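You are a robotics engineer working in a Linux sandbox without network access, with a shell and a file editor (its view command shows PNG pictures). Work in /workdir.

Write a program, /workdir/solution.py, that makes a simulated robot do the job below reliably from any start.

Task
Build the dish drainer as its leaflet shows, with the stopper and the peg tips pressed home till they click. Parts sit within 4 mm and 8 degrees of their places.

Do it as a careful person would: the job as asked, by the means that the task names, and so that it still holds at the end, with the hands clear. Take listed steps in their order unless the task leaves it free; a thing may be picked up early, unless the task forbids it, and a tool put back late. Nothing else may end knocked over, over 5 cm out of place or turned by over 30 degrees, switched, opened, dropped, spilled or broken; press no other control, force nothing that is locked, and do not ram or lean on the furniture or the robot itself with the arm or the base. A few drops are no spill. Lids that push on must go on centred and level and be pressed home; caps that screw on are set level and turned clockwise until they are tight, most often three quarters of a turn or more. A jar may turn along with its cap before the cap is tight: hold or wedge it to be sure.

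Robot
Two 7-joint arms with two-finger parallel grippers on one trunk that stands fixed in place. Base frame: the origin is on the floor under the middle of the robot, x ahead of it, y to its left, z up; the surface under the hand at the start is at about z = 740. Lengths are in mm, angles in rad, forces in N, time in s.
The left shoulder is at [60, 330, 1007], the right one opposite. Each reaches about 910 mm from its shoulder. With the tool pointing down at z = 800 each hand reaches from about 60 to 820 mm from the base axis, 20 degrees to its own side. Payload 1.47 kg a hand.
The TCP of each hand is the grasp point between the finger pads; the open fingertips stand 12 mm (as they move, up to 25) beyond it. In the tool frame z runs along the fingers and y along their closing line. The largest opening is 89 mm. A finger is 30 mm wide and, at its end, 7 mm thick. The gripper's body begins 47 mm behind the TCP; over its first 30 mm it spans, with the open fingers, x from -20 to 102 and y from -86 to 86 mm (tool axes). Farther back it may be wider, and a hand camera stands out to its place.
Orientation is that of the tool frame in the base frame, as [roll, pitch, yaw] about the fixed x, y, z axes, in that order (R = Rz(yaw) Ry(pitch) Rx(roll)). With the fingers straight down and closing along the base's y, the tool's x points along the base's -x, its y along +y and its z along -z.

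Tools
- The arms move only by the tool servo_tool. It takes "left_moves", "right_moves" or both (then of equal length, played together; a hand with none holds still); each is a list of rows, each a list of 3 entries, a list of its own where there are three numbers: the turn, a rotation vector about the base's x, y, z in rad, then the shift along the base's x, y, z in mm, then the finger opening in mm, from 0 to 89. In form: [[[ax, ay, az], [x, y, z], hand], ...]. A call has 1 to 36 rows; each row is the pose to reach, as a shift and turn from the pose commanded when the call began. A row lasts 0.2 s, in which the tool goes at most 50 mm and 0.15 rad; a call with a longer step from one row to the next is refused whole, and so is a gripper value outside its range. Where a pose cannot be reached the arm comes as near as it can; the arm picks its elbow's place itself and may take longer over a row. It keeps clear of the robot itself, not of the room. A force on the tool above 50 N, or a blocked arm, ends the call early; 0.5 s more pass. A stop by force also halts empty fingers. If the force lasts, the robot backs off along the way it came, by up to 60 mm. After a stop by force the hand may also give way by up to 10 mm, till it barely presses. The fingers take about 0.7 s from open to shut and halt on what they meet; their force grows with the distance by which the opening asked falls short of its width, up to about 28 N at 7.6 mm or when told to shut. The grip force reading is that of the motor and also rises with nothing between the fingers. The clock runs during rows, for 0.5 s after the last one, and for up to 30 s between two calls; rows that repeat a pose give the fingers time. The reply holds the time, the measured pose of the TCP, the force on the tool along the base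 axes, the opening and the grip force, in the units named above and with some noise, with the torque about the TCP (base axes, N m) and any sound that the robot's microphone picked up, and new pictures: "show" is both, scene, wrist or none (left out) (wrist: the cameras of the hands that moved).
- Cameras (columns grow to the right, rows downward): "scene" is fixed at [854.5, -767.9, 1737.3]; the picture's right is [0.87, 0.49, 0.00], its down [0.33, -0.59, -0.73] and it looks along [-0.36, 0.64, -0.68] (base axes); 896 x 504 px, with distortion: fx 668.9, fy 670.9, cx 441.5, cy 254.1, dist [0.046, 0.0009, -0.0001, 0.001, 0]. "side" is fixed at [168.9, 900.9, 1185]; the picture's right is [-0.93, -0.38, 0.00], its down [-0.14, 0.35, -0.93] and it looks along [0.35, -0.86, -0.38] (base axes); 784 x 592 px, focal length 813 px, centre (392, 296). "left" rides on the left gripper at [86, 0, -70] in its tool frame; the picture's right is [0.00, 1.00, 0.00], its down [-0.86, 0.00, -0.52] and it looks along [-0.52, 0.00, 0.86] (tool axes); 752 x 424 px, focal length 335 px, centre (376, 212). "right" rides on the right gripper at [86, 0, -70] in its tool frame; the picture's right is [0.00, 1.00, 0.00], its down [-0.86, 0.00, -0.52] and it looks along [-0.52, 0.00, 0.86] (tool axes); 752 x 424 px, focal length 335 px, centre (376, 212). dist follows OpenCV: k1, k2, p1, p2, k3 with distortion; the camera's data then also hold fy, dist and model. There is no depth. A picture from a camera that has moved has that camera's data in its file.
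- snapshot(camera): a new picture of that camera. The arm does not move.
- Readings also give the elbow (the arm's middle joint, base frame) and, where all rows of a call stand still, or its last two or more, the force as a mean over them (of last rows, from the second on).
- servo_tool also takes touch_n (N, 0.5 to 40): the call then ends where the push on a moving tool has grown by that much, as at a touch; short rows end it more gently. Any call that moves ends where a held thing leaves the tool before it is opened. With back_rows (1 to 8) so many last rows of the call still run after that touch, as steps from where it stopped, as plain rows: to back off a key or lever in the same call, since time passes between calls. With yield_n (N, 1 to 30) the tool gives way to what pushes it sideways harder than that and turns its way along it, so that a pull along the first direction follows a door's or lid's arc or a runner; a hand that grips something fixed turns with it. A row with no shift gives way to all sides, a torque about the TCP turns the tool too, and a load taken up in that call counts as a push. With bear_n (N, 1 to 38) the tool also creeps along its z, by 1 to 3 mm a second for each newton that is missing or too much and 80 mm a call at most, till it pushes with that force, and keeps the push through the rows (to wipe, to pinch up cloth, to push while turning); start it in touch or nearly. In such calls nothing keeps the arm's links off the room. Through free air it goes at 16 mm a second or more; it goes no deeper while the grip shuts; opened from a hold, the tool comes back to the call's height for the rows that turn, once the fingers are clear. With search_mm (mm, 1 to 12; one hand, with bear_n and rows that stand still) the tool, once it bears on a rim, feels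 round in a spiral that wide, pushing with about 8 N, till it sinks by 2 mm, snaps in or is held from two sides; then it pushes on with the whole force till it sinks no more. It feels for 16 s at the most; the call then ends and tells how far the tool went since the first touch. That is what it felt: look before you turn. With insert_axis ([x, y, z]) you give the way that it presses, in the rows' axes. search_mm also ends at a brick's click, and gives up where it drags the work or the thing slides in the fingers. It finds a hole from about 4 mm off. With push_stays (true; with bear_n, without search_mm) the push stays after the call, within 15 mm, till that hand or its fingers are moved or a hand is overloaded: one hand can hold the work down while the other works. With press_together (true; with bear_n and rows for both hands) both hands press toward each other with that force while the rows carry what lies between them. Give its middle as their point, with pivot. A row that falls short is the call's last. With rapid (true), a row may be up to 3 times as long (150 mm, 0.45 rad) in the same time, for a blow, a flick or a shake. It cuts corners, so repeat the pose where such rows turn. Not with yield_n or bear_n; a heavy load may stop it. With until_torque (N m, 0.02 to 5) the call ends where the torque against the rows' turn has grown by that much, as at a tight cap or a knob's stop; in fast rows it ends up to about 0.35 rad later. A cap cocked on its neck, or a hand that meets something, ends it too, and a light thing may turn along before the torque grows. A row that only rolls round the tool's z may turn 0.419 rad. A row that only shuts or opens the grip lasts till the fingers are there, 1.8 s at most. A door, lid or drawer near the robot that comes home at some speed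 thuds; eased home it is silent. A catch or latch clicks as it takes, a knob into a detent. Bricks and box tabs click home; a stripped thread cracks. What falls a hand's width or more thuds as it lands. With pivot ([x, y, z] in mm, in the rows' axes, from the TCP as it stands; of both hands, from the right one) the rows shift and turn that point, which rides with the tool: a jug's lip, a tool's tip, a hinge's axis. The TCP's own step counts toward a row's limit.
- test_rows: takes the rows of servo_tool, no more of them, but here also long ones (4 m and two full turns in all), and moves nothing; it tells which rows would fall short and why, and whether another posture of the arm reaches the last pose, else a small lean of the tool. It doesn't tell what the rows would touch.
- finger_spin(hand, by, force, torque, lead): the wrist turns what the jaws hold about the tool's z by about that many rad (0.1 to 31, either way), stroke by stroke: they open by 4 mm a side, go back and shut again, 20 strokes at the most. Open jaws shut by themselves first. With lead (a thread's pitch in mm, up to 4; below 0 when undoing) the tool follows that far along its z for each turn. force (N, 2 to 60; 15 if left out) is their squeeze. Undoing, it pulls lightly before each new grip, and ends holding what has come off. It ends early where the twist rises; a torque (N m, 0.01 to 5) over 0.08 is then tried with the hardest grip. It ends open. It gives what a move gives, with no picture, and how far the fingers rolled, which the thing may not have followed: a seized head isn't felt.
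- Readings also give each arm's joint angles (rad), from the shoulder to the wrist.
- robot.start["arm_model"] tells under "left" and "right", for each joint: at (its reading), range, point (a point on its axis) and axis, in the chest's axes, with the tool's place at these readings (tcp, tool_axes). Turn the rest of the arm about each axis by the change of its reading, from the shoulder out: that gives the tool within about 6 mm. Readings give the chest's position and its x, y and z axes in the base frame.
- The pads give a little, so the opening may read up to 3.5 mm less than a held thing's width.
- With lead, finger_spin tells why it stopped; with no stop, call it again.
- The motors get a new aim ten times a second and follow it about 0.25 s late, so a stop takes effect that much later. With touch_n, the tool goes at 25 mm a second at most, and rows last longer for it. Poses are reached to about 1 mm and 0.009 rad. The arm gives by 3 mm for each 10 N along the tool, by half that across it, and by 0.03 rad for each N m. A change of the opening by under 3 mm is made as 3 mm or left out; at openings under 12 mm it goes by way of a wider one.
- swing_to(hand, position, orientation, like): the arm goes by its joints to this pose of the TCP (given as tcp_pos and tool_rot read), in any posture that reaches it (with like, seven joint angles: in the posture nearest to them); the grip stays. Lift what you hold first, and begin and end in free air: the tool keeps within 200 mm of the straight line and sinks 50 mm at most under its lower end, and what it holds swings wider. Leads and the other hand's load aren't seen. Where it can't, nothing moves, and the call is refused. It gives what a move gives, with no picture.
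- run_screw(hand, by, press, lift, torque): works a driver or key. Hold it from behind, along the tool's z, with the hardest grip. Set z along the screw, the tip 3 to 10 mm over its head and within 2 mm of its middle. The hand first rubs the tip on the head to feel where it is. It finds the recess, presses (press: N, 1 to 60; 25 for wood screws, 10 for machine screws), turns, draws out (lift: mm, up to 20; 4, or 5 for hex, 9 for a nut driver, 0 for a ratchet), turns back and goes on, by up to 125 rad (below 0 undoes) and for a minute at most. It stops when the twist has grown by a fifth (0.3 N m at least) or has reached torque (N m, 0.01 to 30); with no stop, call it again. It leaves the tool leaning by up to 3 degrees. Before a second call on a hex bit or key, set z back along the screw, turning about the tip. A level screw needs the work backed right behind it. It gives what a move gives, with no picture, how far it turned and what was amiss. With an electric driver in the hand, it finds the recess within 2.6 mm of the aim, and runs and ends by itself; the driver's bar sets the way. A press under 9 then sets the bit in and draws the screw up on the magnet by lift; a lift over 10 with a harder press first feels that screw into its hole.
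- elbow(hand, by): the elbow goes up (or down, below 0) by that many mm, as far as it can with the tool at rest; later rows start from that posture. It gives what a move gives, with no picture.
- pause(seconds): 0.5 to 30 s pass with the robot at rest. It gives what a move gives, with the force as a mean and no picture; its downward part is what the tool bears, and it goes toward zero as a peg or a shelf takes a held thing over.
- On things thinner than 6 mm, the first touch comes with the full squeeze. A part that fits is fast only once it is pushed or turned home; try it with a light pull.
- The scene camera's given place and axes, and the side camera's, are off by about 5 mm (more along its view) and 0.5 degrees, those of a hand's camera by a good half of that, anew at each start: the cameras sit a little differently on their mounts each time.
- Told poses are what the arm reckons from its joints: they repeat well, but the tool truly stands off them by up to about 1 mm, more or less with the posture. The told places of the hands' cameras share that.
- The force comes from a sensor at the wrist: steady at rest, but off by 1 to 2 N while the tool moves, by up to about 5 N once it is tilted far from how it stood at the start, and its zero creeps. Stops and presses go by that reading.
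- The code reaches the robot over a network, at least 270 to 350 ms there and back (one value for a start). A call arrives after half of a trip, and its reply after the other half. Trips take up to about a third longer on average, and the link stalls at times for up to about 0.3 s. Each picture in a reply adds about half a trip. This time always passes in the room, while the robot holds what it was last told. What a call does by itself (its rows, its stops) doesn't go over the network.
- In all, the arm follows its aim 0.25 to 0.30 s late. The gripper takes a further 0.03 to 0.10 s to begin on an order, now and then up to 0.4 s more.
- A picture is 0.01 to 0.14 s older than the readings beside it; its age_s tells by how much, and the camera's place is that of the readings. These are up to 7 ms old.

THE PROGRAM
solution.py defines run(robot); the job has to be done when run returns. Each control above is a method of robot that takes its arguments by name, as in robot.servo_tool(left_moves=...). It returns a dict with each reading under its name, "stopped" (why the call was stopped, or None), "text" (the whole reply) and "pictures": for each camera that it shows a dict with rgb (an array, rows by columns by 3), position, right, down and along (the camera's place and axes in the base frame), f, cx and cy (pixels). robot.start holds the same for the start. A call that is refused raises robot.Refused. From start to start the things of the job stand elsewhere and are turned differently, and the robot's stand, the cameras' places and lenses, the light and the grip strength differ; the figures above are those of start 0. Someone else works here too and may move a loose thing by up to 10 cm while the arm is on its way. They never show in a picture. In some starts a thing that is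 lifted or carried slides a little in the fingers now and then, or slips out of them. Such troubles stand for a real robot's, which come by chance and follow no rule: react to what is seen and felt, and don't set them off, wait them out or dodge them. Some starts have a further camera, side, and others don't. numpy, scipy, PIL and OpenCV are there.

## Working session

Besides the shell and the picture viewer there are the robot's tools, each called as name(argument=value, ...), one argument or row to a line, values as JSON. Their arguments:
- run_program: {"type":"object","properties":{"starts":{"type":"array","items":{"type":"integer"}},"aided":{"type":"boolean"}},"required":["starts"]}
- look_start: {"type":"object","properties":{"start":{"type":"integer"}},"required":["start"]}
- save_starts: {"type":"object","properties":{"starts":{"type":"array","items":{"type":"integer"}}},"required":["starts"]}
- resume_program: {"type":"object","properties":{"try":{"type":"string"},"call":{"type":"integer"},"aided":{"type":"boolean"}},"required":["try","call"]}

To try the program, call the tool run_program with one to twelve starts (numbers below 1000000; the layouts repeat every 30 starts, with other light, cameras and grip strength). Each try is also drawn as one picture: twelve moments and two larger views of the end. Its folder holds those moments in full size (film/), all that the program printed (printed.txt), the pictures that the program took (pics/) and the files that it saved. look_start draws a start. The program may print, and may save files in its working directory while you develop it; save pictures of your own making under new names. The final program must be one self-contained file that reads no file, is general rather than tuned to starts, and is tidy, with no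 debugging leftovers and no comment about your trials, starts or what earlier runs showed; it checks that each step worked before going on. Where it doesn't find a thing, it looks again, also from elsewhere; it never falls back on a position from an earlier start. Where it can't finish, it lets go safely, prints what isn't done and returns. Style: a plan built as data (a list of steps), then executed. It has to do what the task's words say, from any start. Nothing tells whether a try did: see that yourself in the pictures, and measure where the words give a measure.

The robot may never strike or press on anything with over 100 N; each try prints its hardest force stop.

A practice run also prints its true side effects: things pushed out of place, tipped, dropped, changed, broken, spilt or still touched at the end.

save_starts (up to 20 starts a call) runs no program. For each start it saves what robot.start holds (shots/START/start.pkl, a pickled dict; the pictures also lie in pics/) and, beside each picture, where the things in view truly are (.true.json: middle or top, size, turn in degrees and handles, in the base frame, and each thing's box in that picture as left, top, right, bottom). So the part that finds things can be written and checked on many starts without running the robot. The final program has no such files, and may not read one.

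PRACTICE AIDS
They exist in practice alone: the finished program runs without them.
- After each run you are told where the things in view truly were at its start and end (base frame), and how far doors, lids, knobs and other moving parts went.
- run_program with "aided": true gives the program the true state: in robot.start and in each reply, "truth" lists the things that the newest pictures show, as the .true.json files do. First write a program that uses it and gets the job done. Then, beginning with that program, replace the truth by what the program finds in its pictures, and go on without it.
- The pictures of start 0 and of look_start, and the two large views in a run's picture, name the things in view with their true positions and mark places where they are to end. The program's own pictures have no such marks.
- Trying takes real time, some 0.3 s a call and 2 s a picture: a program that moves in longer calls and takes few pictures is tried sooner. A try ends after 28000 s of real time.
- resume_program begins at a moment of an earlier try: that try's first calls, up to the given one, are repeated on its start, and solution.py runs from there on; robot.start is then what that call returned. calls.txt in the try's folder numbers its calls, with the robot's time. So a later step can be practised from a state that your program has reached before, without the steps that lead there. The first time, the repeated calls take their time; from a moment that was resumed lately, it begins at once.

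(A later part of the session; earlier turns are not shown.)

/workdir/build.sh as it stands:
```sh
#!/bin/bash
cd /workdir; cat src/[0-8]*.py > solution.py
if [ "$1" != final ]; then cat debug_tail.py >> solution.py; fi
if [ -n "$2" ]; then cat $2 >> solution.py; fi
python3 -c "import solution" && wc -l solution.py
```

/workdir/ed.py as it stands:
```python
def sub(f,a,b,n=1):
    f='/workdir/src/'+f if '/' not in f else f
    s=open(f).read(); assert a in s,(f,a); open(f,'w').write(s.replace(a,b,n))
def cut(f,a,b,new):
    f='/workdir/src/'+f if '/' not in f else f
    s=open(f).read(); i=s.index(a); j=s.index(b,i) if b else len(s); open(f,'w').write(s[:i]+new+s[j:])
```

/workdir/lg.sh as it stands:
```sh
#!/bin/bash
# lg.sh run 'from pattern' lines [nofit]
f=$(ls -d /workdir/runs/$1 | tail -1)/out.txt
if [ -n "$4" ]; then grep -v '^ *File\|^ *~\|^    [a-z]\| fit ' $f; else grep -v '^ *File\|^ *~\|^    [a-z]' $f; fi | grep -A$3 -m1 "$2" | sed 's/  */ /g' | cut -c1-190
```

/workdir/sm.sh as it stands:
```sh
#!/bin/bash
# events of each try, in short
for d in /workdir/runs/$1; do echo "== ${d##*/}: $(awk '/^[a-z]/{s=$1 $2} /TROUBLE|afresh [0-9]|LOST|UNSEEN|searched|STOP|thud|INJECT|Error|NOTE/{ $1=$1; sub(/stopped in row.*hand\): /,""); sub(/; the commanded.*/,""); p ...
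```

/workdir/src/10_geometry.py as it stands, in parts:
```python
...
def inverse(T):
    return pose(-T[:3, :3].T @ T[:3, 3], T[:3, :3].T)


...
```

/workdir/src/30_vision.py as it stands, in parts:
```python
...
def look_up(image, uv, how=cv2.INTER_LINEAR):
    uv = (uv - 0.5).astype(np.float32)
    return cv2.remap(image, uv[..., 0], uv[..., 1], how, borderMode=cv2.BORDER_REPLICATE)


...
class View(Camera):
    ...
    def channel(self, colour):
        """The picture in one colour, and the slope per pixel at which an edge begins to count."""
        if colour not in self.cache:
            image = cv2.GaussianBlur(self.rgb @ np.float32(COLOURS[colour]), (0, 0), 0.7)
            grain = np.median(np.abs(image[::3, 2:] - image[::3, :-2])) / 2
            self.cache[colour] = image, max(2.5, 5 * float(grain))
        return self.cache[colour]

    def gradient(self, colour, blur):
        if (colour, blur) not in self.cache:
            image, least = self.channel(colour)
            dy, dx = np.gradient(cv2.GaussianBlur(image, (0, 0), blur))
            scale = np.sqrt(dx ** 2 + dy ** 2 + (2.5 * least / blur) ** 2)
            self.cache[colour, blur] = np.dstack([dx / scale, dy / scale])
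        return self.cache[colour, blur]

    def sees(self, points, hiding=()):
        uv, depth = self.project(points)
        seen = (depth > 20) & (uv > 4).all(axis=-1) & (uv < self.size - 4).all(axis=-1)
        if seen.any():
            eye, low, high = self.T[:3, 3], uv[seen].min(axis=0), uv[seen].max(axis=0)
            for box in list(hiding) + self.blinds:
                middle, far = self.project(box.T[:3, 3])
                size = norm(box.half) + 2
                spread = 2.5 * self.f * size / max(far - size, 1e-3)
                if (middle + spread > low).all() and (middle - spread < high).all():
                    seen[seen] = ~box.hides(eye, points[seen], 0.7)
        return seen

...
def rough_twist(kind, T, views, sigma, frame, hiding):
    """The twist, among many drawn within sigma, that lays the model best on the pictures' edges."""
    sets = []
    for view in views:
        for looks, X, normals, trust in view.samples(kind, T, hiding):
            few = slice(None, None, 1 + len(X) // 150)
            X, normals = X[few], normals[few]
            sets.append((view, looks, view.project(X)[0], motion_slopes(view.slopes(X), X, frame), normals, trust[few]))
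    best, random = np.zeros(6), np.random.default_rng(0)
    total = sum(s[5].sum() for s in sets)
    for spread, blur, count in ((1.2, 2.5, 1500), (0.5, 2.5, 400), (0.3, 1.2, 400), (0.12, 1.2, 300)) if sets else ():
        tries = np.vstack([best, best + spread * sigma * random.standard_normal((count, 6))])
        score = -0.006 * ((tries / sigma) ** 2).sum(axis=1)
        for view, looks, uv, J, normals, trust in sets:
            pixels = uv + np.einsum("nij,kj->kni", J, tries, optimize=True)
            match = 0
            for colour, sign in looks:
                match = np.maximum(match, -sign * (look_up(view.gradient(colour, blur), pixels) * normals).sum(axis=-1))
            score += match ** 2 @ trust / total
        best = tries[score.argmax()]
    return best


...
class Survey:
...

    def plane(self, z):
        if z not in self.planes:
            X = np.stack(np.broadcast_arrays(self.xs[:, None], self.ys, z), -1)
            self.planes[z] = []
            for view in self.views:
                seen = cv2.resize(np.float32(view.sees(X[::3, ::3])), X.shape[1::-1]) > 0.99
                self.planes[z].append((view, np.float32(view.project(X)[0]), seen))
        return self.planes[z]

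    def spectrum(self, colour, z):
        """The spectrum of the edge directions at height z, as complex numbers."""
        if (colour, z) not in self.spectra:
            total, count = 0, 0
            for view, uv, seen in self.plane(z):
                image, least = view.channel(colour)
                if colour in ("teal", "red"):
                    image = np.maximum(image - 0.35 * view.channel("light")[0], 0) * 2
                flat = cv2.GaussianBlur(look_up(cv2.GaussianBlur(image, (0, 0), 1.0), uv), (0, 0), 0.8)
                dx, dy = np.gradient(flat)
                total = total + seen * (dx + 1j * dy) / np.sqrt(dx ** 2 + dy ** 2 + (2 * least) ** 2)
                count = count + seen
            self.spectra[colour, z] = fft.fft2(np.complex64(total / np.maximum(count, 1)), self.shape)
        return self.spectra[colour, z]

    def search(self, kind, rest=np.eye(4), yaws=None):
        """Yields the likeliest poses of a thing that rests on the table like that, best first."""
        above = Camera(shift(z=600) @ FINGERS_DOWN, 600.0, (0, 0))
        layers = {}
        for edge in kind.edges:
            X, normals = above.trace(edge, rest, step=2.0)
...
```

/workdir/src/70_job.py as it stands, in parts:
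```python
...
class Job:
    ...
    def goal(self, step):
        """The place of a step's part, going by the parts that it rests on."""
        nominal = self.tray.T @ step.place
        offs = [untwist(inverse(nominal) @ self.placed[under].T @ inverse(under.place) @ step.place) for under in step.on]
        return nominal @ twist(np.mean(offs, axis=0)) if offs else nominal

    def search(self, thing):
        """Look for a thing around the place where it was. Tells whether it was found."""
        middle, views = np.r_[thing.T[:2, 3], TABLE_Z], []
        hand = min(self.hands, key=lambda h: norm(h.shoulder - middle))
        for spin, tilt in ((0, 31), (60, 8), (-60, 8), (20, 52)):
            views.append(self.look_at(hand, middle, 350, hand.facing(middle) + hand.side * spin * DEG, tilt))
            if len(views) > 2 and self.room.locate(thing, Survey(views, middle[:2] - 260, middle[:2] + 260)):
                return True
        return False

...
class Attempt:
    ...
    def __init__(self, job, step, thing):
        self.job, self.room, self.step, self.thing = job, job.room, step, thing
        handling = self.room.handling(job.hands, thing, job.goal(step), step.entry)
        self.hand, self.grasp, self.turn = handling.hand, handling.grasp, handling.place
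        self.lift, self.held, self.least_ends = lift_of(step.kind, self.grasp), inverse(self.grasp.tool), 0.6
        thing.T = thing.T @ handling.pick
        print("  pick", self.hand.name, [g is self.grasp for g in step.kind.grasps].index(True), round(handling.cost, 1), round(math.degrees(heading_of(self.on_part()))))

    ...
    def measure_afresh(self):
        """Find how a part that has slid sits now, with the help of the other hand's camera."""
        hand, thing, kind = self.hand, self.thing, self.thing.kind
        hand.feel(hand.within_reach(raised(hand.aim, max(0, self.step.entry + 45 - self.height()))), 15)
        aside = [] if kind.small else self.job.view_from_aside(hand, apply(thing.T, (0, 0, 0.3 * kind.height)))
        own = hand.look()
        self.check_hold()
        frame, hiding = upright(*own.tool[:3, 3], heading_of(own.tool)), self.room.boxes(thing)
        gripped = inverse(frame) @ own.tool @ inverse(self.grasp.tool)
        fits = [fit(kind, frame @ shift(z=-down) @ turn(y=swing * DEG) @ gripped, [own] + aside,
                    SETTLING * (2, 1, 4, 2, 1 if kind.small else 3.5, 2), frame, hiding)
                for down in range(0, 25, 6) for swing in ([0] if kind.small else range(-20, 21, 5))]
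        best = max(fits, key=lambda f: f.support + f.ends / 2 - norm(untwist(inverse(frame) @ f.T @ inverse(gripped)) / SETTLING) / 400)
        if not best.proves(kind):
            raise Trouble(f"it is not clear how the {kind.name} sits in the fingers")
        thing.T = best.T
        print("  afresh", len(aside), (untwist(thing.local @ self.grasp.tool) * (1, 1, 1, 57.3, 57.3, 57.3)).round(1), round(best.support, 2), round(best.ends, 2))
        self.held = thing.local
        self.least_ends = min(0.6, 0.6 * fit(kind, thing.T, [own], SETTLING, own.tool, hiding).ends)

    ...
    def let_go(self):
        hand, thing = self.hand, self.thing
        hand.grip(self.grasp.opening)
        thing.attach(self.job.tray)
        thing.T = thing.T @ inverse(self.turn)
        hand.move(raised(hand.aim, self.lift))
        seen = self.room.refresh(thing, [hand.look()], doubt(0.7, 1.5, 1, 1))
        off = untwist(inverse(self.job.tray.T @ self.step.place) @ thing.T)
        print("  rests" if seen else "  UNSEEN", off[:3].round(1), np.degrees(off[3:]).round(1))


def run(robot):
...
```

```bash
cd /workdir; ls -d runs/017*; ls runs/017_start22 | head; df -h /workdir /tmp | tail -2; du -sh runs; free -m | head -2; ./sm.sh '017*'
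```

```text
runs/017_start14
runs/017_start15
runs/017_start16
runs/017_start17
runs/017_start18
runs/017_start19
runs/017_start20
runs/017_start21
runs/017_start22
runs/017_start23
calls.txt
film
film.png
log.pkl
out.txt
pics
printed.txt
solution.py
/dev/vda        252G  2.9G   79G   4% /
/dev/vda        252G  2.9G   79G   4% /
1.3G	runs
               total        used        free      shared  buff/cache   available
Mem:            3984         314        3721          13         145        3670
== 017_start14: 
== 017_start15: 
== 017_start16: 
== 017_start17: 
== 017_start18: 
== 017_start19: 
== 017_start20: 
== 017_start21: 
== 017_start22: [rail1] TROUBLE the rail is not where it was | [divider1] afresh 1 [ 0.1 -0.6 0.1 0. 0.9 0. ] 0.86 0.86 | [tip2] afresh 0 [-1.4 0. 1.5 -0. -0.1 0. ] 0.61 0.69 | UNSEEN [-5. 5.7 -8. ] [ 1.1 -0.4 -0.5] | [tip3] afresh 0 [-2.7 0. 1.9 -0. -0.3 0. ] 0.64 0.72 | 
== 017_start23: awk: fatal: cannot open file `/workdir/runs/017_start14/out.txt' for reading: No such file or directory
awk: fatal: cannot open file `/workdir/runs/017_start15/out.txt' for reading: No such file or directory
awk: fatal: cannot open file `/workdir/runs/017_start16/out.txt' for reading: No such file or directory
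awk: fatal: cannot open file `/workdir/runs/017_start17/out.txt' for reading: No such file or directory
awk: fatal: cannot open file `/workdir/runs/017_start18/out.txt' for reading: No such file or directory
awk: fatal: cannot open file `/workdir/runs/017_start19/out.txt' for reading: No such file or directory
awk: fatal: cannot open file `/workdir/runs/017_start20/out.txt' for reading: No such file or directory
awk: fatal: cannot open file `/workdir/runs/017_start21/out.txt' for reading: No such file or directory
awk: fatal: cannot open file `/workdir/runs/017_start23/out.txt' for reading: No such file or directory
```

```bash
cd /workdir; for s in 14 18 21 23; do ls -la --time-style=full-iso runs/017_start$s | tail -n +2 | cut -c24-; ls runs/017_start$s/pics 2>/dev/null | wc -l; done; ls -la --time-style=full-iso runs/017_start22 | cut -c24-; ls -la --time-style=full-iso runs/016_start9 | cut -c24-; nproc; uptime
```

```text
nt  4096 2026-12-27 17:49:46.311419305 +0000 .
nt  4096 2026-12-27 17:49:45.719419280 +0000 ..
nt  4096 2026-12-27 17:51:06.827422701 +0000 .link
nt  4096 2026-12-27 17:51:06.813331918 +0000 pics
nt     0 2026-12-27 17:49:46.235419302 +0000 printed.txt
nt 67183 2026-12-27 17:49:45.726535970 +0000 solution.py
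40
nt  4096 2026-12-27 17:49:26.881006521 +0000 .
nt  4096 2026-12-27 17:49:45.719419280 +0000 ..
nt  4096 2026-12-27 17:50:41.731421643 +0000 .link
nt  4096 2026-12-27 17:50:41.725594294 +0000 pics
nt     0 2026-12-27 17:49:26.803536895 +0000 printed.txt
nt 67183 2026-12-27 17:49:26.281495062 +0000 solution.py
40
nt  4096 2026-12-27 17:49:27.183418499 +0000 .
nt  4096 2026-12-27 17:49:45.719419280 +0000 ..
nt  4096 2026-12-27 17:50:43.323421710 +0000 .link
nt  4096 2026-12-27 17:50:43.309514967 +0000 pics
nt     0 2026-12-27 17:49:27.103253070 +0000 printed.txt
nt 67183 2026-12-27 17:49:26.586741750 +0000 solution.py
40
nt  4096 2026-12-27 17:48:58.071417271 +0000 .
nt  4096 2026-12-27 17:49:45.719419280 +0000 ..
nt  4096 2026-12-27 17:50:15.696239816 +0000 .link
nt  4096 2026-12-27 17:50:15.695426456 +0000 pics
nt     0 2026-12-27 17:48:57.937271659 +0000 printed.txt
nt 67183 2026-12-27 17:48:57.410538442 +0000 solution.py
40

nt    4096 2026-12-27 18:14:53.167482862 +0000 .
nt    4096 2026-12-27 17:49:45.719419280 +0000 ..
nt   12024 1970-01-01 00:00:00.000000000 +0000 calls.txt
nt    4096 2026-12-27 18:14:53.083482859 +0000 film
nt 1599915 1970-01-01 00:00:00.000000000 +0000 film.png
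nt 4003665 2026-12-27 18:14:22.843481583 +0000 log.pkl
nt   39325 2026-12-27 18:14:22.752305301 +0000 out.txt
nt   12288 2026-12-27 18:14:17.991481378 +0000 pics
nt      42 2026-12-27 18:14:22.752305301 +0000 printed.txt
nt   67183 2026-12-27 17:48:58.949171172 +0000 solution.py

nt    4096 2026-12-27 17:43:26.123403270 +0000 .
nt    4096 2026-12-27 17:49:45.719419280 +0000 ..
nt   14436 1970-01-01 00:00:00.000000000 +0000 calls.txt
nt    4096 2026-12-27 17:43:26.067403267 +0000 film
nt 1388042 1970-01-01 00:00:00.000000000 +0000 film.png
nt 4769529 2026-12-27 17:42:57.583402066 +0000 log.pkl
nt   38043 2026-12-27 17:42:57.497500852 +0000 out.txt
nt   12288 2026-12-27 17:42:54.309531012 +0000 pics
nt      41 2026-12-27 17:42:57.497500852 +0000 printed.txt
nt   66738 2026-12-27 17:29:42.330823065 +0000 solution.py
2
 18:17:03 up  3:16,  0 users,  load average: 0.05, 1.03, 4.93
```

```bash
cd /workdir; ./lg.sh 017_start22 'tip 1 on' 70 | grep -v "fit tray" | awk '!/measure_afresh/' | cut -c1-130
```

```text
tip 1 on its peg
 pick left 1 1.9 -60
 #457 fit tip [ 391.4 -167.1 739.8 -60. 0. ] d=[-0.2 -0.4 -0. ] [ 0. 0. -0.] sup 0.94 e 0.94 n 42 confirm<pick
 #460 fit tip [ 391.1 -167.1 739.8 -60. 0. ] d=[-0.2 -0.3 -0.1] [ 0. 0. -0.] sup 0.86 e 0.89 n 66 confirm<pick
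 gripped 14.9 [-0.2 0.2 -0.4]
 #466 fit peg [674.3 39.6 744.4 -90.1 0.9] d=[-0.7 0.1 -0. ] [-0.2 -1.1 0. ] sup 0.66 e 0.98 n 43 measure<line_up
 #466 fit tip [658.8 41.9 884.6 -0.3 0.4] d=[-0.6 0. 0.1] [0. 0.2 0. ] sup 0.59 e 0.73 n 30 measure<line_up<put
 #468 fit peg [674.3 39.6 744.4 -90.1 0.6] d=[-0.1 0. 0. ] [-0. 0.3 -0. ] sup 0.88 e 0.89 n 39 measure<line_up
 #468 fit tip [674.6 40.5 862.5 -0.4 0.8] d=[-0.4 -0.1 0.3] [-0. 0.1 -0. ] sup 0.78 e 0.86 n 39 measure<line_up<put
 probe True -4.3 [-0.3 -0.1 0.2] [0. 0.3]
 touch at 2.3 [-0.2 -0.3 1.8] [0.5 1.3]
 #472 heard: snap
 pressed to -2.6 [-0.5 1.3 26.2] snap
 #476 fit tip [676.2 40.2 851.5 -90.3 2.1] d=[-1.8 -2.9 6.7] [ 0.5 -0.2 -0. ] sup 0.86 e 0.78 n 52 let_go<carry_out
 rests [-2. 2.2 4.9] [ 1.9 -0.9 -0.4]
tip 2 on its peg
 pick right 0 0.4 30
 #483 fit tip [ 398.2 -116.2 739.9 30. 0. ] d=[-0.1 0.8 -0.1] [-0. 0. 0.] sup 0.92 e 0.88 n 44 confirm<pick
 #486 fit tip [ 398.6 -116.5 739.7 30. 0. ] d=[ 0.2 -0.4 -0.2] [-0. 0. -0.] sup 0.60 e 0.79 n 67 confirm<pick
 gripped 14.9 [ 0.3 0.7 -0.3]
 #492 fit peg [602.6 39.4 745. -90.2 0.9] d=[-0.7 -0. 0. ] [ 0.1 -0.8 -0. ] sup 0.76 e 0.97 n 57 measure<line_up
 #492 fit tip [587.1 38.7 885. -0.3 0.3] d=[-0.3 -0.1 -0.1] [-0. 0.1 0. ] sup 0.46 e 0.59 n 29 measure<line_up<put
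 afresh 0 [-1.4 0. 1.5 -0. -0.1 0. ] 0.61 0.69
 #498 fit peg [602.6 39.7 745. -90.2 1. ] d=[-0.3 0.1 -0. ] [-0.1 -0.1 -0. ] sup 0.76 e 0.95 n 56 measure<line_up
 #498 fit tip [586.8 40.9 884.4 -0.3 0.9] d=[-0.1 -0. 0. ] [-0. 0. -0.] sup 0.53 e 0.66 n 28 measure<line_up<put
 #500 fit peg [602.7 39.8 745. -90.2 0.9] d=[-0.2 0. 0. ] [-0. 0.1 -0. ] sup 0.73 e 0.71 n 54 measure<line_up
 #500 fit tip [603.3 41.2 863. -0.3 0.9] d=[-0.1 0.2 -0. ] [ 0. 0.1 -0. ] sup 0.86 e 0.87 n 38 measure<line_up<put
 probe True -4.8 [ 1. 0.9 -0.4] [0.2 0.2]
 touch at -0.1 [0.1 0.8 6.8] [-1. 0.7]
 #504 heard: snap
 pressed to -9.1 [-0.1 -1. 24.1] snap
 #508 fit tip [607.8 42.5 838.4 -90.4 1.1] d=[ 0.6 0.1 -0.1] [-0.1 0.3 -0. ] sup 0.10 e 0.02 n 39 let_go<carry_out
 UNSEEN [-5. 5.7 -8. ] [ 1.1 -0.4 -0.5]
tip 3 on its peg
 pick right 0 1.8 90
 #513 fit tip [ 586.7 -286.4 740. 90. 0. ] d=[-0.8 -0.3 -0.1] [-0. 0. 0.] sup 0.84 e 0.85 n 44 confirm<pick
 #516 fit tip [ 586.6 -286.2 739.8 90. 0. ] d=[ 0.3 0.1 -0.2] [-0. 0. -0.] sup 0.77 e 0.92 n 51 confirm<pick
 gripped 14.9 [ 0.2 0.7 -0.4]
 #522 fit peg [530.9 41. 745.1 -90.2 0.1] d=[-0.1 0.1 -0.1] [-0.2 -0.2 -0. ] sup 0.96 e 0.98 n 56 measure<line_up
 #522 fit tip [514.7 38.3 885.4 0. 0.1] d=[-0.7 0.2 0.1] [ 0. 0.2 -0. ] sup 0.49 e 0.58 n 29 measure<line_up<put
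 afresh 0 [-2.7 0. 1.9 -0. -0.3 0. ] 0.64 0.72
 #528 fit peg [531. 41.2 745. -90.2 0.2] d=[ 0.3 0. -0. ] [-0. 0.1 0. ] sup 0.95 e 0.99 n 56 measure<line_up
 #528 fit tip [515.3 40.8 884.8 -0. 0.3] d=[-0.1 0. 0. ] [-0. 0. -0.] sup 0.61 e 0.70 n 28 measure<line_up<put
 #530 fit peg [531.1 41.4 745. -90.2 0.2] d=[ 0.2 -0. -0. ] [0. 0. 0.] sup 0.94 e 0.97 n 55 measure<line_up
 #530 fit tip [531. 41.4 861.9 -0. 0.3] d=[ 0.2 0. -0.1] [-0. -0. -0.] sup 0.79 e 0.83 n 38 measure<line_up<put
 probe True -4.3 [ 0. 0.4 -0.2] [-0.2 0.3]
 touch at 0.1 [0.1 0.7 1.5] [-0.4 0.2]
 #534 heard: snap
 pressed to -7.4 [-0.6 -1.7 26.5] snap
 #538 fit tip [530.9 41.3 848.3 -90.4 1.6] d=[ 1.8 -2.7 8.2] [0.7 0.7 0. ] sup 0.86 e 0.92 n 53 let_go<carry_out
 rests [-0.1 0.4 1.9] [ 1.4 0.7 -0.5]
```

```bash
cd /workdir; cat > /tmp/e.py <<'EOF'
from ed import *
cut('30_vision.py','    def gradient(self, colour, blur):','    def sees(self','''    def gradient(self, colour, blur, uv):
        """The direction in which a colour grows at these pixels: of length 1 at a clear edge, shorter elsewhere."""
        if (colour, blur) not in self.cache:
            image, least = self.channel(colour)
            dy, dx = np.gradient(cv2.GaussianBlur(image, (0, 0), blur))
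            scale = np.sqrt(dx ** 2 + dy ** 2 + (2.5 * least / blur) ** 2)
            self.cache[colour, blur] = np.uint8(np.dstack([dx, dy]) / scale[..., None] * 127 + 128.5)
        return (np.float32(look_up(self.cache[colour, blur], uv)) - 128) / 127

''')
sub('30_vision.py','''            pixels = uv + np.einsum("nij,kj->kni", J, tries, optimize=True)
''','''            pixels = np.float32(uv) + (np.float32(tries) @ np.float32(J).reshape(-1, 6).T).reshape(len(tries), -1, 2)
''')
sub('30_vision.py','''                match = np.maximum(match, -sign * (look_up(view.gradient(colour, blur), pixels) * normals).sum(axis=-1))
''','''                growth = view.gradient(colour, blur, pixels) * np.float32(-sign * normals)
                match = np.maximum(match, growth[..., 0] + growth[..., 1])
''')
cut('30_vision.py','    def plane(self, z):','    def search(self','''    def plane(self, z):
        """For each view, the homography from cells at height z to pixels, and the cells that it sees."""
        if z not in self.planes:
            X = np.stack(np.broadcast_arrays(self.xs[::3, None], self.ys[::3], z), -1)
            cells = np.array([[0, self.cell, self.xs[0]], [self.cell, 0, self.ys[0]], [0, 0, z], [0, 0, 1]])
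            self.planes[z] = []
            for view in self.views:
                lens = np.array([[view.f, 0, view.centre[0] - 0.5], [0, view.f, view.centre[1] - 0.5], [0, 0, 1]])
                self.planes[z].append((view, lens @ inverse(view.T)[:3] @ cells, view.sees(X)))
        return self.planes[z]

    def spectrum(self, colour, z):
        """The spectrum of the edge directions at height z, as complex numbers."""
        if (colour, z) not in self.spectra:
            total, count, size = 0, 0, (len(self.ys), len(self.xs))
            for view, homography, seen in self.plane(z):
                image, least = view.channel(colour)
                if colour in ("teal", "red"):
                    image = np.maximum(image - 0.35 * view.channel("light")[0], 0) * 2
                flat = cv2.warpPerspective(cv2.GaussianBlur(image, (0, 0), 1.0), homography, size,
                                           flags=cv2.INTER_LINEAR | cv2.WARP_INVERSE_MAP, borderMode=cv2.BORDER_REPLICATE)
                dx, dy = np.gradient(cv2.GaussianBlur(flat, (0, 0), 0.8))
                seen = cv2.resize(np.float32(seen), size) > 0.99
                total = total + seen * (dx + 1j * dy) / np.sqrt(dx ** 2 + dy ** 2 + (2 * least) ** 2)
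                count = count + seen
            self.spectra[colour, z] = fft.fft2(np.complex64(total / np.maximum(count, 1)), self.shape)
        return self.spectra[colour, z]

''')
sub('70_job.py','inverse(self.grasp.tool), 0.6\n','inverse(self.grasp.tool), 0.45 if step.kind.small else 0.6\n')
sub('70_job.py','SETTLING * (2, 1, 4, 2, 1 if kind.small else 3.5, 2)','SETTLING * ((0.6, 1, 4, 1, 1, 1) if kind.small else (2, 1, 4, 2, 3.5, 2))')
sub('70_job.py','self.least_ends = min(0.6, 0.6 *','self.least_ends = min(self.least_ends, 0.6 *')
sub('70_job.py','''        thing.T = thing.T @ inverse(self.turn)
''','''        thing.T = self.job.goal(self.step)
''')
EOF
python3 /tmp/e.py; python3 t10.py; python3 - <<'EOF'
import cProfile,pstats,runpy
cProfile.run("runpy.run_path('t10.py')",'/tmp/prof')
pstats.Stats('/tmp/prof').sort_stats('tottime').print_stats(10)
EOF
```

```text
start 99
views 167
tray 208 1.4833610140000002
rail [453.6  13.7 739.8  85.6   0. ] 268 4.9
rail [389.5 219.2 740.1  86.4   0. ] 268 7.5
holder [ 587.  -141.1  739.6  177.3    0. ] 275 11.3
hoop rack [551.  378.6 740.   -2.1   0. ] 279 20.4
peg block [ 602.6 -224.8  740.4    0.     0. ] 302 26.0
stopper [ 434.2 -178.   740.    -0.     0. ] 336 27.1
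tip [ 398.7 -116.9  740.    -0.     0. ] 348 28.1
tip [ 391.9 -167.1  739.9   -0.     0. ] 348 28.5
tip [ 586.3 -285.7  740.    -0.     0. ] 348 28.9
start 102
views 169
tray 210 1.988736437
rail [453.6  13.7 739.8  85.6   0. ] 270 6.9
rail [389.5 219.2 740.1  86.4   0. ] 270 10.7
holder [ 587.  -141.1  739.6  177.3    0. ] 277 16.1
hoop rack [551.  378.6 740.   -2.1   0. ] 280 28.4
peg block [ 602.6 -224.8  740.4    0.     0. ] 304 35.4
stopper [ 434.2 -178.   740.    -0.     0. ] 338 36.6
tip [ 398.7 -116.9  740.    -0.     0. ] 350 37.8
tip [ 391.9 -167.1  739.9   -0.     0. ] 350 38.4
tip [ 586.3 -285.7  740.    -0.     0. ] 350 38.9
Sun Dec 27 18:19:00 2026    /tmp/prof

         15518674 function calls (15475952 primitive calls) in 31.517 seconds

   Ordered by: internal time
   List reduced from 2428 to 10 due to restriction <10>

   ncalls  tottime  percall  cumtime  percall filename:lineno(function)
  1082603    3.400    0.000    3.400    0.000 {method 'reduce' of 'numpy.ufunc' objects}
    33756    2.680    0.000    7.425    0.000 /workdir/src/30_vision.py:27(trace)
   375722    2.657    0.000    3.466    0.000 /workdir/src/30_vision.py:16(project)
   142398    2.571    0.000    6.494    0.000 /workdir/src/10_geometry.py:118(hides)
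     9776    2.140    0.000   13.364    0.001 /workdir/src/30_vision.py:95(sees)
    23350    2.100    0.000    2.100    0.000 {remap}
     1459    2.029    0.001    2.029    0.001 {built-in method scipy.fft._pocketfft.pypocketfft.c2c}
   798938    0.868    0.000    0.868    0.000 /workdir/src/30_vision.py:74(T)
   288402    0.811    0.000    0.811    0.000 /workdir/src/10_geometry.py:110(local)
```

```bash
cd /workdir; rm -rf runs/017_start1? runs/017_start2[013]; ./build.sh
```

```text
1453 solution.py
```

run_program(
  starts=[14,15,16,17,18,19],
)

```text
start 14: the program ran to its end; ended at 980 s after 513 calls; force stops 0; side effects: none; picture: runs/018_start14/film.png
truly, at the start (base frame, mm): bamboo rail middle [258.0, 177.0, 750.0], turned -100.0 degrees; bamboo rail middle [261.0, -70.0, 750.0], turned -115.0 degrees; plate hoop middle [372.0, 276.0, 794.0], turned 5.0 degrees; plate hoop middle [408.0, 279.0, 794.0], turned 5.0 degrees; plate hoop middle [444.0, 282.0, 794.0], turned 5.0 degrees; plate hoop middle [480.0, 285.0, 794.0], turned 5.0 degrees; plate hoop middle [516.0, 288.0, 794.0], turned 5.0 degrees; plate hoop middle [552.0, 291.0, 794.0], turned 5.0 degrees; glass peg middle [406.0, -346.0, 801.0], turned 81.0 degrees; glass peg middle [361.0, -339.0, 801.0], turned 81.0 degrees; glass peg middle [317.0, -332.0, 801.0], turned 81.0 degrees; cream cutlery holder middle [474.0, -238.0, 790.0], turned -103.0 degrees; divider middle [449.0, -352.0, 800.0], turned -99.0 degrees; divider middle [494.0, -359.0, 800.0], turned -99.0 degrees; peg tip middle [241.0, -279.0, 750.0], turned -138.0 degrees; peg tip middle [624.0, -191.0, 750.0], turned 58.0 degrees
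truly, at the end (base frame, mm): bamboo rail middle [502.0, 82.0, 755.0], turned -90.0 degrees; bamboo rail middle [402.0, 83.0, 755.0], turned -90.0 degrees; plate hoop middle [453.0, 155.0, 795.0], turned 90.0 degrees; plate hoop middle [453.0, 126.0, 795.0], turned 90.0 degrees; plate hoop middle [453.0, 97.0, 795.0], turned 90.0 degrees; plate hoop middle [451.0, 68.0, 795.0], turned 90.0 degrees; plate hoop middle [451.0, 39.0, 795.0], turned 90.0 degrees; plate hoop middle [451.0, 9.0, 795.0], turned 90.0 degrees; glass peg middle [380.0, -60.0, 802.0], turned 140.0 degrees; glass peg middle [452.0, -60.0, 802.0], turned 149.0 degrees; glass peg middle [524.0, -59.0, 802.0], turned 153.0 degrees; cream cutlery holder middle [495.0, -126.0, 795.0], turned -90.0 degrees; divider middle [513.0, -126.0, 805.0], turned -90.0 degrees; divider middle [476.0, -126.0, 805.0], turned -90.0 degrees; peg tip middle [524.0, -59.0, 858.0], turned -60.0 degrees; peg tip middle [452.0, -60.0, 858.0], turned 44.0 degrees
 cpu 69.0 calls 513 undone [] 0 troubles

start 15: the program ran to its end; ended at 1001 s after 518 calls; force stops 0; side effects: none; picture: runs/018_start15/film.png
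truly, at the start (base frame, mm): bamboo rail middle [358.0, 212.0, 750.0], turned 97.0 degrees; bamboo rail middle [396.0, -132.0, 750.0], turned -87.0 degrees; plate hoop middle [444.0, 230.0, 794.0], turned 4.0 degrees; plate hoop middle [480.0, 233.0, 794.0], turned 4.0 degrees; plate hoop middle [516.0, 236.0, 794.0], turned 4.0 degrees; plate hoop middle [552.0, 238.0, 794.0], turned 4.0 degrees; plate hoop middle [588.0, 241.0, 794.0], turned 4.0 degrees; plate hoop middle [623.0, 244.0, 794.0], turned 4.0 degrees; glass peg middle [552.0, -375.0, 801.0], turned 90.0 degrees; glass peg middle [507.0, -375.0, 801.0], turned 90.0 degrees; glass peg middle [462.0, -375.0, 801.0], turned 90.0 degrees; cream cutlery holder middle [756.0, -309.0, 790.0], turned 163.0 degrees; divider middle [596.0, -375.0, 800.0], turned -90.0 degrees; divider middle [641.0, -375.0, 800.0], turned -90.0 degrees; peg tip middle [402.0, -352.0, 750.0], turned -150.0 degrees; peg tip middle [426.0, -269.0, 750.0], turned 121.0 degrees
truly, at the end (base frame, mm): bamboo rail middle [602.0, 32.0, 755.0], turned 90.0 degrees; bamboo rail middle [502.0, 32.0, 755.0], turned -90.0 degrees; plate hoop middle [552.0, 105.0, 795.0], turned 90.0 degrees; plate hoop middle [552.0, 76.0, 795.0], turned 90.0 degrees; plate hoop middle [551.0, 47.0, 795.0], turned 90.0 degrees; plate hoop middle [551.0, 18.0, 795.0], turned 90.0 degrees; plate hoop middle [552.0, -11.0, 795.0], turned 90.0 degrees; plate hoop middle [551.0, -40.0, 795.0], turned 89.0 degrees; glass peg middle [480.0, -110.0, 802.0], turned 122.0 degrees; glass peg middle [552.0, -110.0, 802.0], turned 150.0 degrees; glass peg middle [624.0, -110.0, 802.0], turned 149.0 degrees; cream cutlery holder middle [595.0, -175.0, 795.0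], turned 90.0 degrees; divider middle [613.0, -175.0, 805.0], turned 90.0 degrees; divider middle [577.0, -175.0, 805.0], turned 90.0 degrees; peg tip middle [552.0, -110.0, 858.0], turned -150.0 degrees; peg tip middle [480.0, -110.0, 858.0], turned 108.0 degrees
 cpu 66.0 calls 518 undone [] 0 troubles

start 16: the program ran to its end; ended at 842 s after 449 calls; force stops 0; side effects: dry pot is still touched; picture: runs/018_start16/film.png
truly, at the start (base frame, mm): bamboo rail middle [321.0, 315.0, 750.0], turned -114.0 degrees; bamboo rail middle [336.0, -15.0, 750.0], turned 89.0 degrees; plate hoop middle [448.0, 388.0, 794.0], turned 6.0 degrees; plate hoop middle [484.0, 392.0, 794.0], turned 6.0 degrees; plate hoop middle [519.0, 396.0, 794.0], turned 6.0 degrees; plate hoop middle [555.0, 399.0, 794.0], turned 6.0 degrees; plate hoop middle [591.0, 403.0, 794.0], turned 6.0 degrees; plate hoop middle [627.0, 407.0, 794.0], turned 6.0 degrees; glass peg middle [523.0, -239.0, 801.0], turned 105.0 degrees; glass peg middle [480.0, -250.0, 801.0], turned 105.0 degrees; glass peg middle [436.0, -262.0, 801.0], turned 105.0 degrees; cream cutlery holder middle [493.0, -121.0, 790.0], turned -81.0 degrees; divider middle [566.0, -228.0, 800.0], turned -75.0 degrees; divider middle [609.0, -217.0, 800.0], turned -75.0 degrees; peg tip middle [290.0, -132.0, 750.0], turned -166.0 degrees; peg tip middle [315.0, 143.0, 750.0], turned 68.0 degrees
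truly, at the end (base frame, mm): bamboo rail middle [552.0, 182.0, 755.0], turned -90.0 degrees; bamboo rail middle [452.0, 182.0, 755.0], turned 90.0 degrees; plate hoop middle [502.0, 254.0, 795.0], turned -90.0 degrees; plate hoop middle [502.0, 225.0, 795.0], turned -90.0 degrees; plate hoop middle [502.0, 196.0, 795.0], turned -90.0 degrees; plate hoop middle [503.0, 168.0, 795.0], turned -90.0 degrees; plate hoop middle [503.0, 139.0, 795.0], turned -90.0 degrees; plate hoop middle [502.0, 109.0, 795.0], turned -91.0 degrees; glass peg middle [523.0, -239.0, 801.0], turned 105.0 degrees; glass peg middle [480.0, -250.0, 801.0], turned 105.0 degrees; glass peg middle [436.0, -262.0, 801.0], turned 105.0 degrees; cream cutlery holder middle [544.0, -27.0, 828.0], turned -90.0 degrees; divider middle [566.0, -228.0, 800.0], turned -75.0 degrees; divider middle [609.0, -217.0, 800.0], turned -75.0 degrees; peg tip middle [290.0, -132.0, 750.0], turned -166.0 degrees; peg tip middle [315.0, 143.0, 750.0], turned 68.0 degrees
RuntimeError('still held') cpu 85.3 calls 449 undone ['stopper i', 'cutlery h', 'divider 1', 'divider 2'] 5 troubles

start 17: the program ran to its end; ended at 1030 s after 549 calls; force stops 0; side effects: none; picture: runs/018_start17/film.png
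truly, at the start (base frame, mm): bamboo rail middle [350.0, 217.0, 750.0], turned -76.0 degrees; bamboo rail middle [400.0, -33.0, 750.0], turned -81.0 degrees; plate hoop middle [429.0, 353.0, 794.0], turned -2.0 degrees; plate hoop middle [465.0, 352.0, 794.0], turned -2.0 degrees; plate hoop middle [501.0, 351.0, 794.0], turned -2.0 degrees; plate hoop middle [537.0, 350.0, 794.0], turned -2.0 degrees; plate hoop middle [573.0, 349.0, 794.0], turned -2.0 degrees; plate hoop middle [609.0, 348.0, 794.0], turned -2.0 degrees; glass peg middle [555.0, -303.0, 801.0], turned 93.0 degrees; glass peg middle [510.0, -306.0, 801.0], turned 93.0 degrees; glass peg middle [465.0, -308.0, 801.0], turned 93.0 degrees; cream cutlery holder middle [761.0, -225.0, 790.0], turned 3.0 degrees; divider middle [599.0, -301.0, 800.0], turned -87.0 degrees; divider middle [643.0, -299.0, 800.0], turned -87.0 degrees; peg tip middle [334.0, 35.0, 750.0], turned -6.0 degrees; peg tip middle [405.0, -188.0, 750.0], turned -163.0 degrees
truly, at the end (base frame, mm): bamboo rail middle [602.0, 132.0, 755.0], turned -90.0 degrees; bamboo rail middle [502.0, 133.0, 755.0], turned -90.0 degrees; plate hoop middle [553.0, 205.0, 795.0], turned -91.0 degrees; plate hoop middle [552.0, 176.0, 795.0], turned -90.0 degrees; plate hoop middle [553.0, 145.0, 795.0], turned -90.0 degrees; plate hoop middle [553.0, 116.0, 795.0], turned -90.0 degrees; plate hoop middle [552.0, 89.0, 795.0], turned -90.0 degrees; plate hoop middle [552.0, 61.0, 795.0], turned -90.0 degrees; glass peg middle [480.0, -10.0, 802.0], turned 119.0 degrees; glass peg middle [552.0, -10.0, 802.0], turned 152.0 degrees; glass peg middle [624.0, -10.0, 802.0], turned 151.0 degrees; cream cutlery holder middle [595.0, -76.0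, 795.0], turned -90.0 degrees; divider middle [613.0, -75.0, 805.0], turned -90.0 degrees; divider middle [577.0, -75.0, 805.0], turned -90.0 degrees; peg tip middle [552.0, -10.0, 858.0], turned -61.0 degrees; peg tip middle [480.0, -10.0, 858.0], turned -180.0 degrees
 cpu 72.3 calls 549 undone [] 0 troubles

start 18: the program ran to its end; ended at 1061 s after 575 calls; force stops 0; side effects: none; picture: runs/018_start18/film.png
truly, at the start (base frame, mm): bamboo rail middle [415.0, 198.0, 750.0], turned -102.0 degrees; bamboo rail middle [444.0, -105.0, 750.0], turned -100.0 degrees; plate hoop middle [541.0, 320.0, 794.0], turned -9.0 degrees; plate hoop middle [577.0, 314.0, 794.0], turned -9.0 degrees; plate hoop middle [612.0, 308.0, 794.0], turned -9.0 degrees; plate hoop middle [648.0, 302.0, 794.0], turned -9.0 degrees; plate hoop middle [683.0, 296.0, 794.0], turned -9.0 degrees; plate hoop middle [719.0, 290.0, 794.0], turned -9.0 degrees; glass peg middle [602.0, -325.0, 801.0], turned 90.0 degrees; glass peg middle [557.0, -325.0, 801.0], turned 90.0 degrees; glass peg middle [512.0, -325.0, 801.0], turned 90.0 degrees; cream cutlery holder middle [606.0, -224.0, 790.0], turned -107.0 degrees; divider middle [646.0, -325.0, 800.0], turned -90.0 degrees; divider middle [691.0, -325.0, 800.0], turned -90.0 degrees; peg tip middle [513.0, -253.0, 750.0], turned -2.0 degrees; peg tip middle [495.0, -426.0, 750.0], turned -102.0 degrees
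truly, at the end (base frame, mm): bamboo rail middle [652.0, 83.0, 755.0], turned -90.0 degrees; bamboo rail middle [552.0, 82.0, 755.0], turned -90.0 degrees; plate hoop middle [602.0, 154.0, 795.0], turned -90.0 degrees; plate hoop middle [601.0, 126.0, 795.0], turned -90.0 degrees; plate hoop middle [603.0, 97.0, 795.0], turned -90.0 degrees; plate hoop middle [602.0, 68.0, 795.0], turned -90.0 degrees; plate hoop middle [602.0, 39.0, 795.0], turned -90.0 degrees; plate hoop middle [602.0, 10.0, 795.0], turned -90.0 degrees; glass peg middle [530.0, -60.0, 802.0], turned 117.0 degrees; glass peg middle [602.0, -60.0, 802.0], turned 152.0 degrees; glass peg middle [674.0, -60.0, 802.0], turned 153.0 degrees; cream cutlery holder middle [645.0, -125.0, 795.0], turned -90.0 degrees; divider middle [663.0, -125.0, 805.0], turned -90.0 degrees; divider middle [627.0, -126.0, 805.0], turned -90.0 degrees; peg tip middle [602.0, -60.0, 858.0], turned 0.0 degrees; peg tip middle [674.0, -60.0, 858.0], turned -68.0 degrees
 cpu 68.9 calls 575 undone [] 1 troubles

start 19: the program ran to its end; ended at 1289 s after 680 calls; force stops 0; side effects: none; picture: runs/018_start19/film.png
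truly, at the start (base frame, mm): bamboo rail middle [326.0, 375.0, 750.0], turned 100.0 degrees; bamboo rail middle [322.0, 61.0, 750.0], turned -91.0 degrees; plate hoop middle [419.0, 399.0, 794.0], turned 3.0 degrees; plate hoop middle [455.0, 401.0, 794.0], turned 3.0 degrees; plate hoop middle [491.0, 403.0, 794.0], turned 3.0 degrees; plate hoop middle [526.0, 406.0, 794.0], turned 3.0 degrees; plate hoop middle [562.0, 408.0, 794.0], turned 3.0 degrees; plate hoop middle [598.0, 410.0, 794.0], turned 3.0 degrees; glass peg middle [378.0, -228.0, 801.0], turned 89.0 degrees; glass peg middle [333.0, -227.0, 801.0], turned 89.0 degrees; glass peg middle [288.0, -226.0, 801.0], turned 89.0 degrees; cream cutlery holder middle [519.0, -130.0, 790.0], turned -95.0 degrees; divider middle [422.0, -228.0, 800.0], turned -91.0 degrees; divider middle [467.0, -229.0, 800.0], turned -91.0 degrees; peg tip middle [282.0, 110.0, 750.0], turned -111.0 degrees; peg tip middle [277.0, 164.0, 750.0], turned 61.0 degrees
truly, at the end (base frame, mm): bamboo rail middle [552.0, 183.0, 755.0], turned 90.0 degrees; bamboo rail middle [452.0, 182.0, 755.0], turned -90.0 degrees; plate hoop middle [501.0, 254.0, 795.0], turned -90.0 degrees; plate hoop middle [501.0, 226.0, 795.0], turned -90.0 degrees; plate hoop middle [510.0, 361.0, 754.0], turned -168.0 degrees; plate hoop middle [501.0, 197.0, 795.0], turned -90.0 degrees; plate hoop middle [501.0, 167.0, 795.0], turned -89.0 degrees; plate hoop middle [502.0, 139.0, 795.0], turned -90.0 degrees; glass peg middle [430.0, 40.0, 802.0], turned 125.0 degrees; glass peg middle [502.0, 40.0, 802.0], turned 133.0 degrees; glass peg middle [574.0, 41.0, 802.0], turned 60.0 degrees; cream cutlery holder middle [544.0, -25.0, 795.0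], turned -90.0 degrees; divider middle [561.0, -25.0, 805.0], turned -90.0 degrees; divider middle [525.0, -24.0, 805.0], turned -90.0 degrees; peg tip middle [502.0, 40.0, 858.0], turned -175.0 degrees; peg tip middle [574.0, 41.0, 858.0], turned 0.0 degrees
 cpu 84.7 calls 680 undone ['hoop 6 in'] 4 troubles
```

```bash
cd /workdir; ./sm.sh '018*'
```

```text
== 018_start14: [cutleryholder] afresh 1 [ 0.1 -0.9 -1.1 -0.2 -0.2 -0.1] 0.51 0.8 | 
== 018_start15: [cutleryholder] afresh 1 [-1. -0.4 1.6 -0.2 0.1 -0.1] 0.63 0.77 | 
== 018_start16: [stopperin] TROUBLE the stopper is not where it was | TROUBLE the stopper is not where it was | TROUBLE the stopper is not where it was | TROUBLE the stopper is not where it was | [hoop6] afresh 1 [-1.1 0. 7.2 0.1 3.2 0.4] 0.61 0.67 | afresh 1 [-0.3 0.1 -0.1 0.3 1.8 0.3] 0.65 0.8 | [cutleryholder] afresh 1 [ 1.1 -1.2 -1.7 -0.3 -0.3 -0. ] 0.62 0.87 | afresh 1 [ 1.1 -1.2 -1.7 -0.4 -0.3 -0. ] 0.59 0.88 | afresh 1 [ 1.2 -1.2 -1.8 -0.4 -0.3 -0. ] 0.61 0.85 | TROUBLE the holder does not go home | raise RuntimeError("still held") | RuntimeError: still held | 
== 018_start17: [rail1] afresh 0 [ 0.1 0.3 -0.8 -0. -0.1 0. ] 0.78 0.87 | [hoop3] afresh 1 [-2.4 0.1 10.7 0.3 2.7 0.1] 0.8 0.94 | [hoop4] afresh 1 [-0.2 0.2 0.8 0. 0.6 0. ] 0.8 0.95 | [divider1] afresh 0 [-0.9 -0. 0.7 -0.1 0.4 0. ] 0.96 0.97 | 
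== 018_start18: [cutleryholder] afresh 1 [ 0.5 -0.2 0.5 0. -0.3 -0.1] 0.67 0.84 | [divider2] afresh 0 [-2.1 0. 3.8 -0. 1. -0.2] 0.95 0.98 | afresh 0 [-0.5 -0.1 -0.5 -0.1 0.9 -0.2] 0.95 0.98 | [tip1] TROUBLE the tip is not where it was | 
== 018_start19: [stopperin] afresh 0 [ 0.2 -0. 0. 0. 0.2 -0. ] 0.84 0.89 | [rail1] #123 STOP: the held thing left the tool | TROUBLE the left hand was stopped on its way | #156 STOP: the held thing left the tool | #156 heard: thud | TROUBLE the right hand was stopped on its way | [rail2] TROUBLE the rail is not where it was | afresh 1 [ 1.5 -0.1 -3.5 -0. -0. 0.1] 0.92 0.92 | [hoop2] afresh 1 [-2.1 0.1 11.7 0. 1.6 -0.1] 0.7 0.72 | [hoop3] #334 STOP: the held thing left the tool | TROUBLE the left hand was stopped on its way | LOST hoop | afresh 1 [-1.1 -0.1 1.7 0. 7.3 0. ] 0.72 0.77 | [peg1] afresh 1 [ 1.2 -0.4 -0.4 -0.2 -0.6 -0. ] 0.75 0.76 | 
```

```bash
cd /workdir; grep "found\|mount" runs/018_start16/out.txt | sed 's/  */ /g' | tr '\n' ';'; echo; ./lg.sh 018_start16 'stopper in' 12 | cut -c1-130; ./lg.sh 018_start16 'cutlery' 70 | grep -v "afresh<" | cut -c1-130 | head -24; for s in 16 17 19; do grep -B1 "afresh [0-9]" runs/018_start$s/out.txt | grep "fit hoop" | cut -c1-12; done | tr '\n' ' '
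```

```text
 found tray [501.8 114.8 740.3 -90. 0.1]; found leaflet [681.8 147.1 739.9 -86.6 0. ]; found rail [335.8 -14.6 740. 88.6 0. ]; found rail [320.6 315.4 739.9 66.2 0. ]; found holder [ 492.6 -120.7 739.9 8.8 0. ]; found hoop rack [534.7 397.5 740.2 6.1 0. ]; found peg block [ 523.4 -239.2 740.5 14.6 0. ]; found stopper [ 384.1 -120.5 740.3 0. 0. ]; found tip [314.3 143.2 740.1 0. 0. ]; found tip [644.9 150.9 740.2 0. 0. ]; found tip [ 289.8 -131.3 740. 0. 0. ]; mount [ 1.84 1.39 1.52 1.49 2.83 -0.29]; mount [-2.33 -0.54 0.89 -0.05 1.9 2.45];
stopper in the drain
 pick right 1 1.6 0
 #76 fit stopper [ 384.1 -119.8 740.3 -0. 0. ] d=[-0. 0.6 -0. ] [-0. -0. -0.] sup 0.95 e 0.92 n 41 confirm<pick
 #79 fit stopper [ 384.1 -119.8 740.3 -0. 0. ] d=[0. 0. 0.] [0. 0. 0.] sup 0.00 e 0.00 n 0 confirm<pick
 TROUBLE the stopper is not where it was
 #95 fit stopper [ 384.2 -120.1 740.1 0. 0. ] d=[ 0.1 -0.3 0.1] [ 0. -0. 0.] sup 0.93 e 0.91 n 70 sightings<locate<search
 pick right 1 1.6 0
 #99 fit stopper [ 383.7 -119.7 740.1 -0. 0. ] d=[-0.5 0.4 -0. ] [-0. -0. -0.] sup 0.95 e 0.91 n 41 confirm<pick
 #102 fit stopper [ 383.7 -119.7 740.1 -0. 0. ] d=[0. 0. 0.] [0. 0. 0.] sup 0.00 e 0.00 n 0 confirm<pick
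 TROUBLE the stopper is not where it was
 #118 fit stopper [ 384.4 -120.3 740.1 -0. 0. ] d=[ 0.7 -0.5 0.1] [ 0. 0. -0.] sup 0.91 e 0.85 n 70 sightings<locate<search
 pick right 1 1.6 0
 #122 fit stopper [ 384. -119.6 740.1 -0. 0. ] d=[-0.4 0.6 -0. ] [-0. -0. -0.] sup 0.94 e 0.91 n 42 confirm<pick
cutlery holder in its seat
 pick right 0 0.2 9
 #394 fit holder [ 492.4 -119.2 739.7 8.9 0. ] d=[ 0. 1.5 -0.2] [-0. 0. 0.1] sup 0.66 e 0.82 n 539 confirm<pick
 #397 fit holder [ 492.6 -119.1 739.6 8.7 0. ] d=[ 0.1 0.1 -0.1] [ 0. 0. -0.2] sup 0.52 e 0.70 n 428 confirm<pick
 gripped 56.0 [-0.3 0. 0.1]
 #404 fit tray [501.9 114.7 740.5 -89.8 0.1] d=[-0.6 0. -0.1] [-0. 0. 0.1] sup 0.77 e 0.70 n 217 follow_tray<measure<line_up
 #404 fit holder [543.1 -25.9 778.7 0.3 0.2] d=[-0.8 0.9 -1.5] [-0. 0.1 -0. ] sup 0.57 e 0.77 n 416 measure<line_up<put
 afresh 1 [ 1.1 -1.2 -1.7 -0.3 -0.3 -0. ] 0.62 0.87
 #418 fit tray [501.8 114.5 740.4 -89.8 0.1] d=[ 0.2 -0.2 -0.1] [-0. 0. -0.] sup 0.75 e 0.66 n 212 follow_tray<measure<line_up
 #418 fit holder [543.9 -25.4 778.6 0.3 0.1] d=[-0.6 0.4 -1.5] [-0.1 -0.1 0. ] sup 0.61 e 0.86 n 415 measure<line_up<put
    #353 fit     #375 fit     #226 fit     #268 fit     #309 fit     #384 fit 
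```

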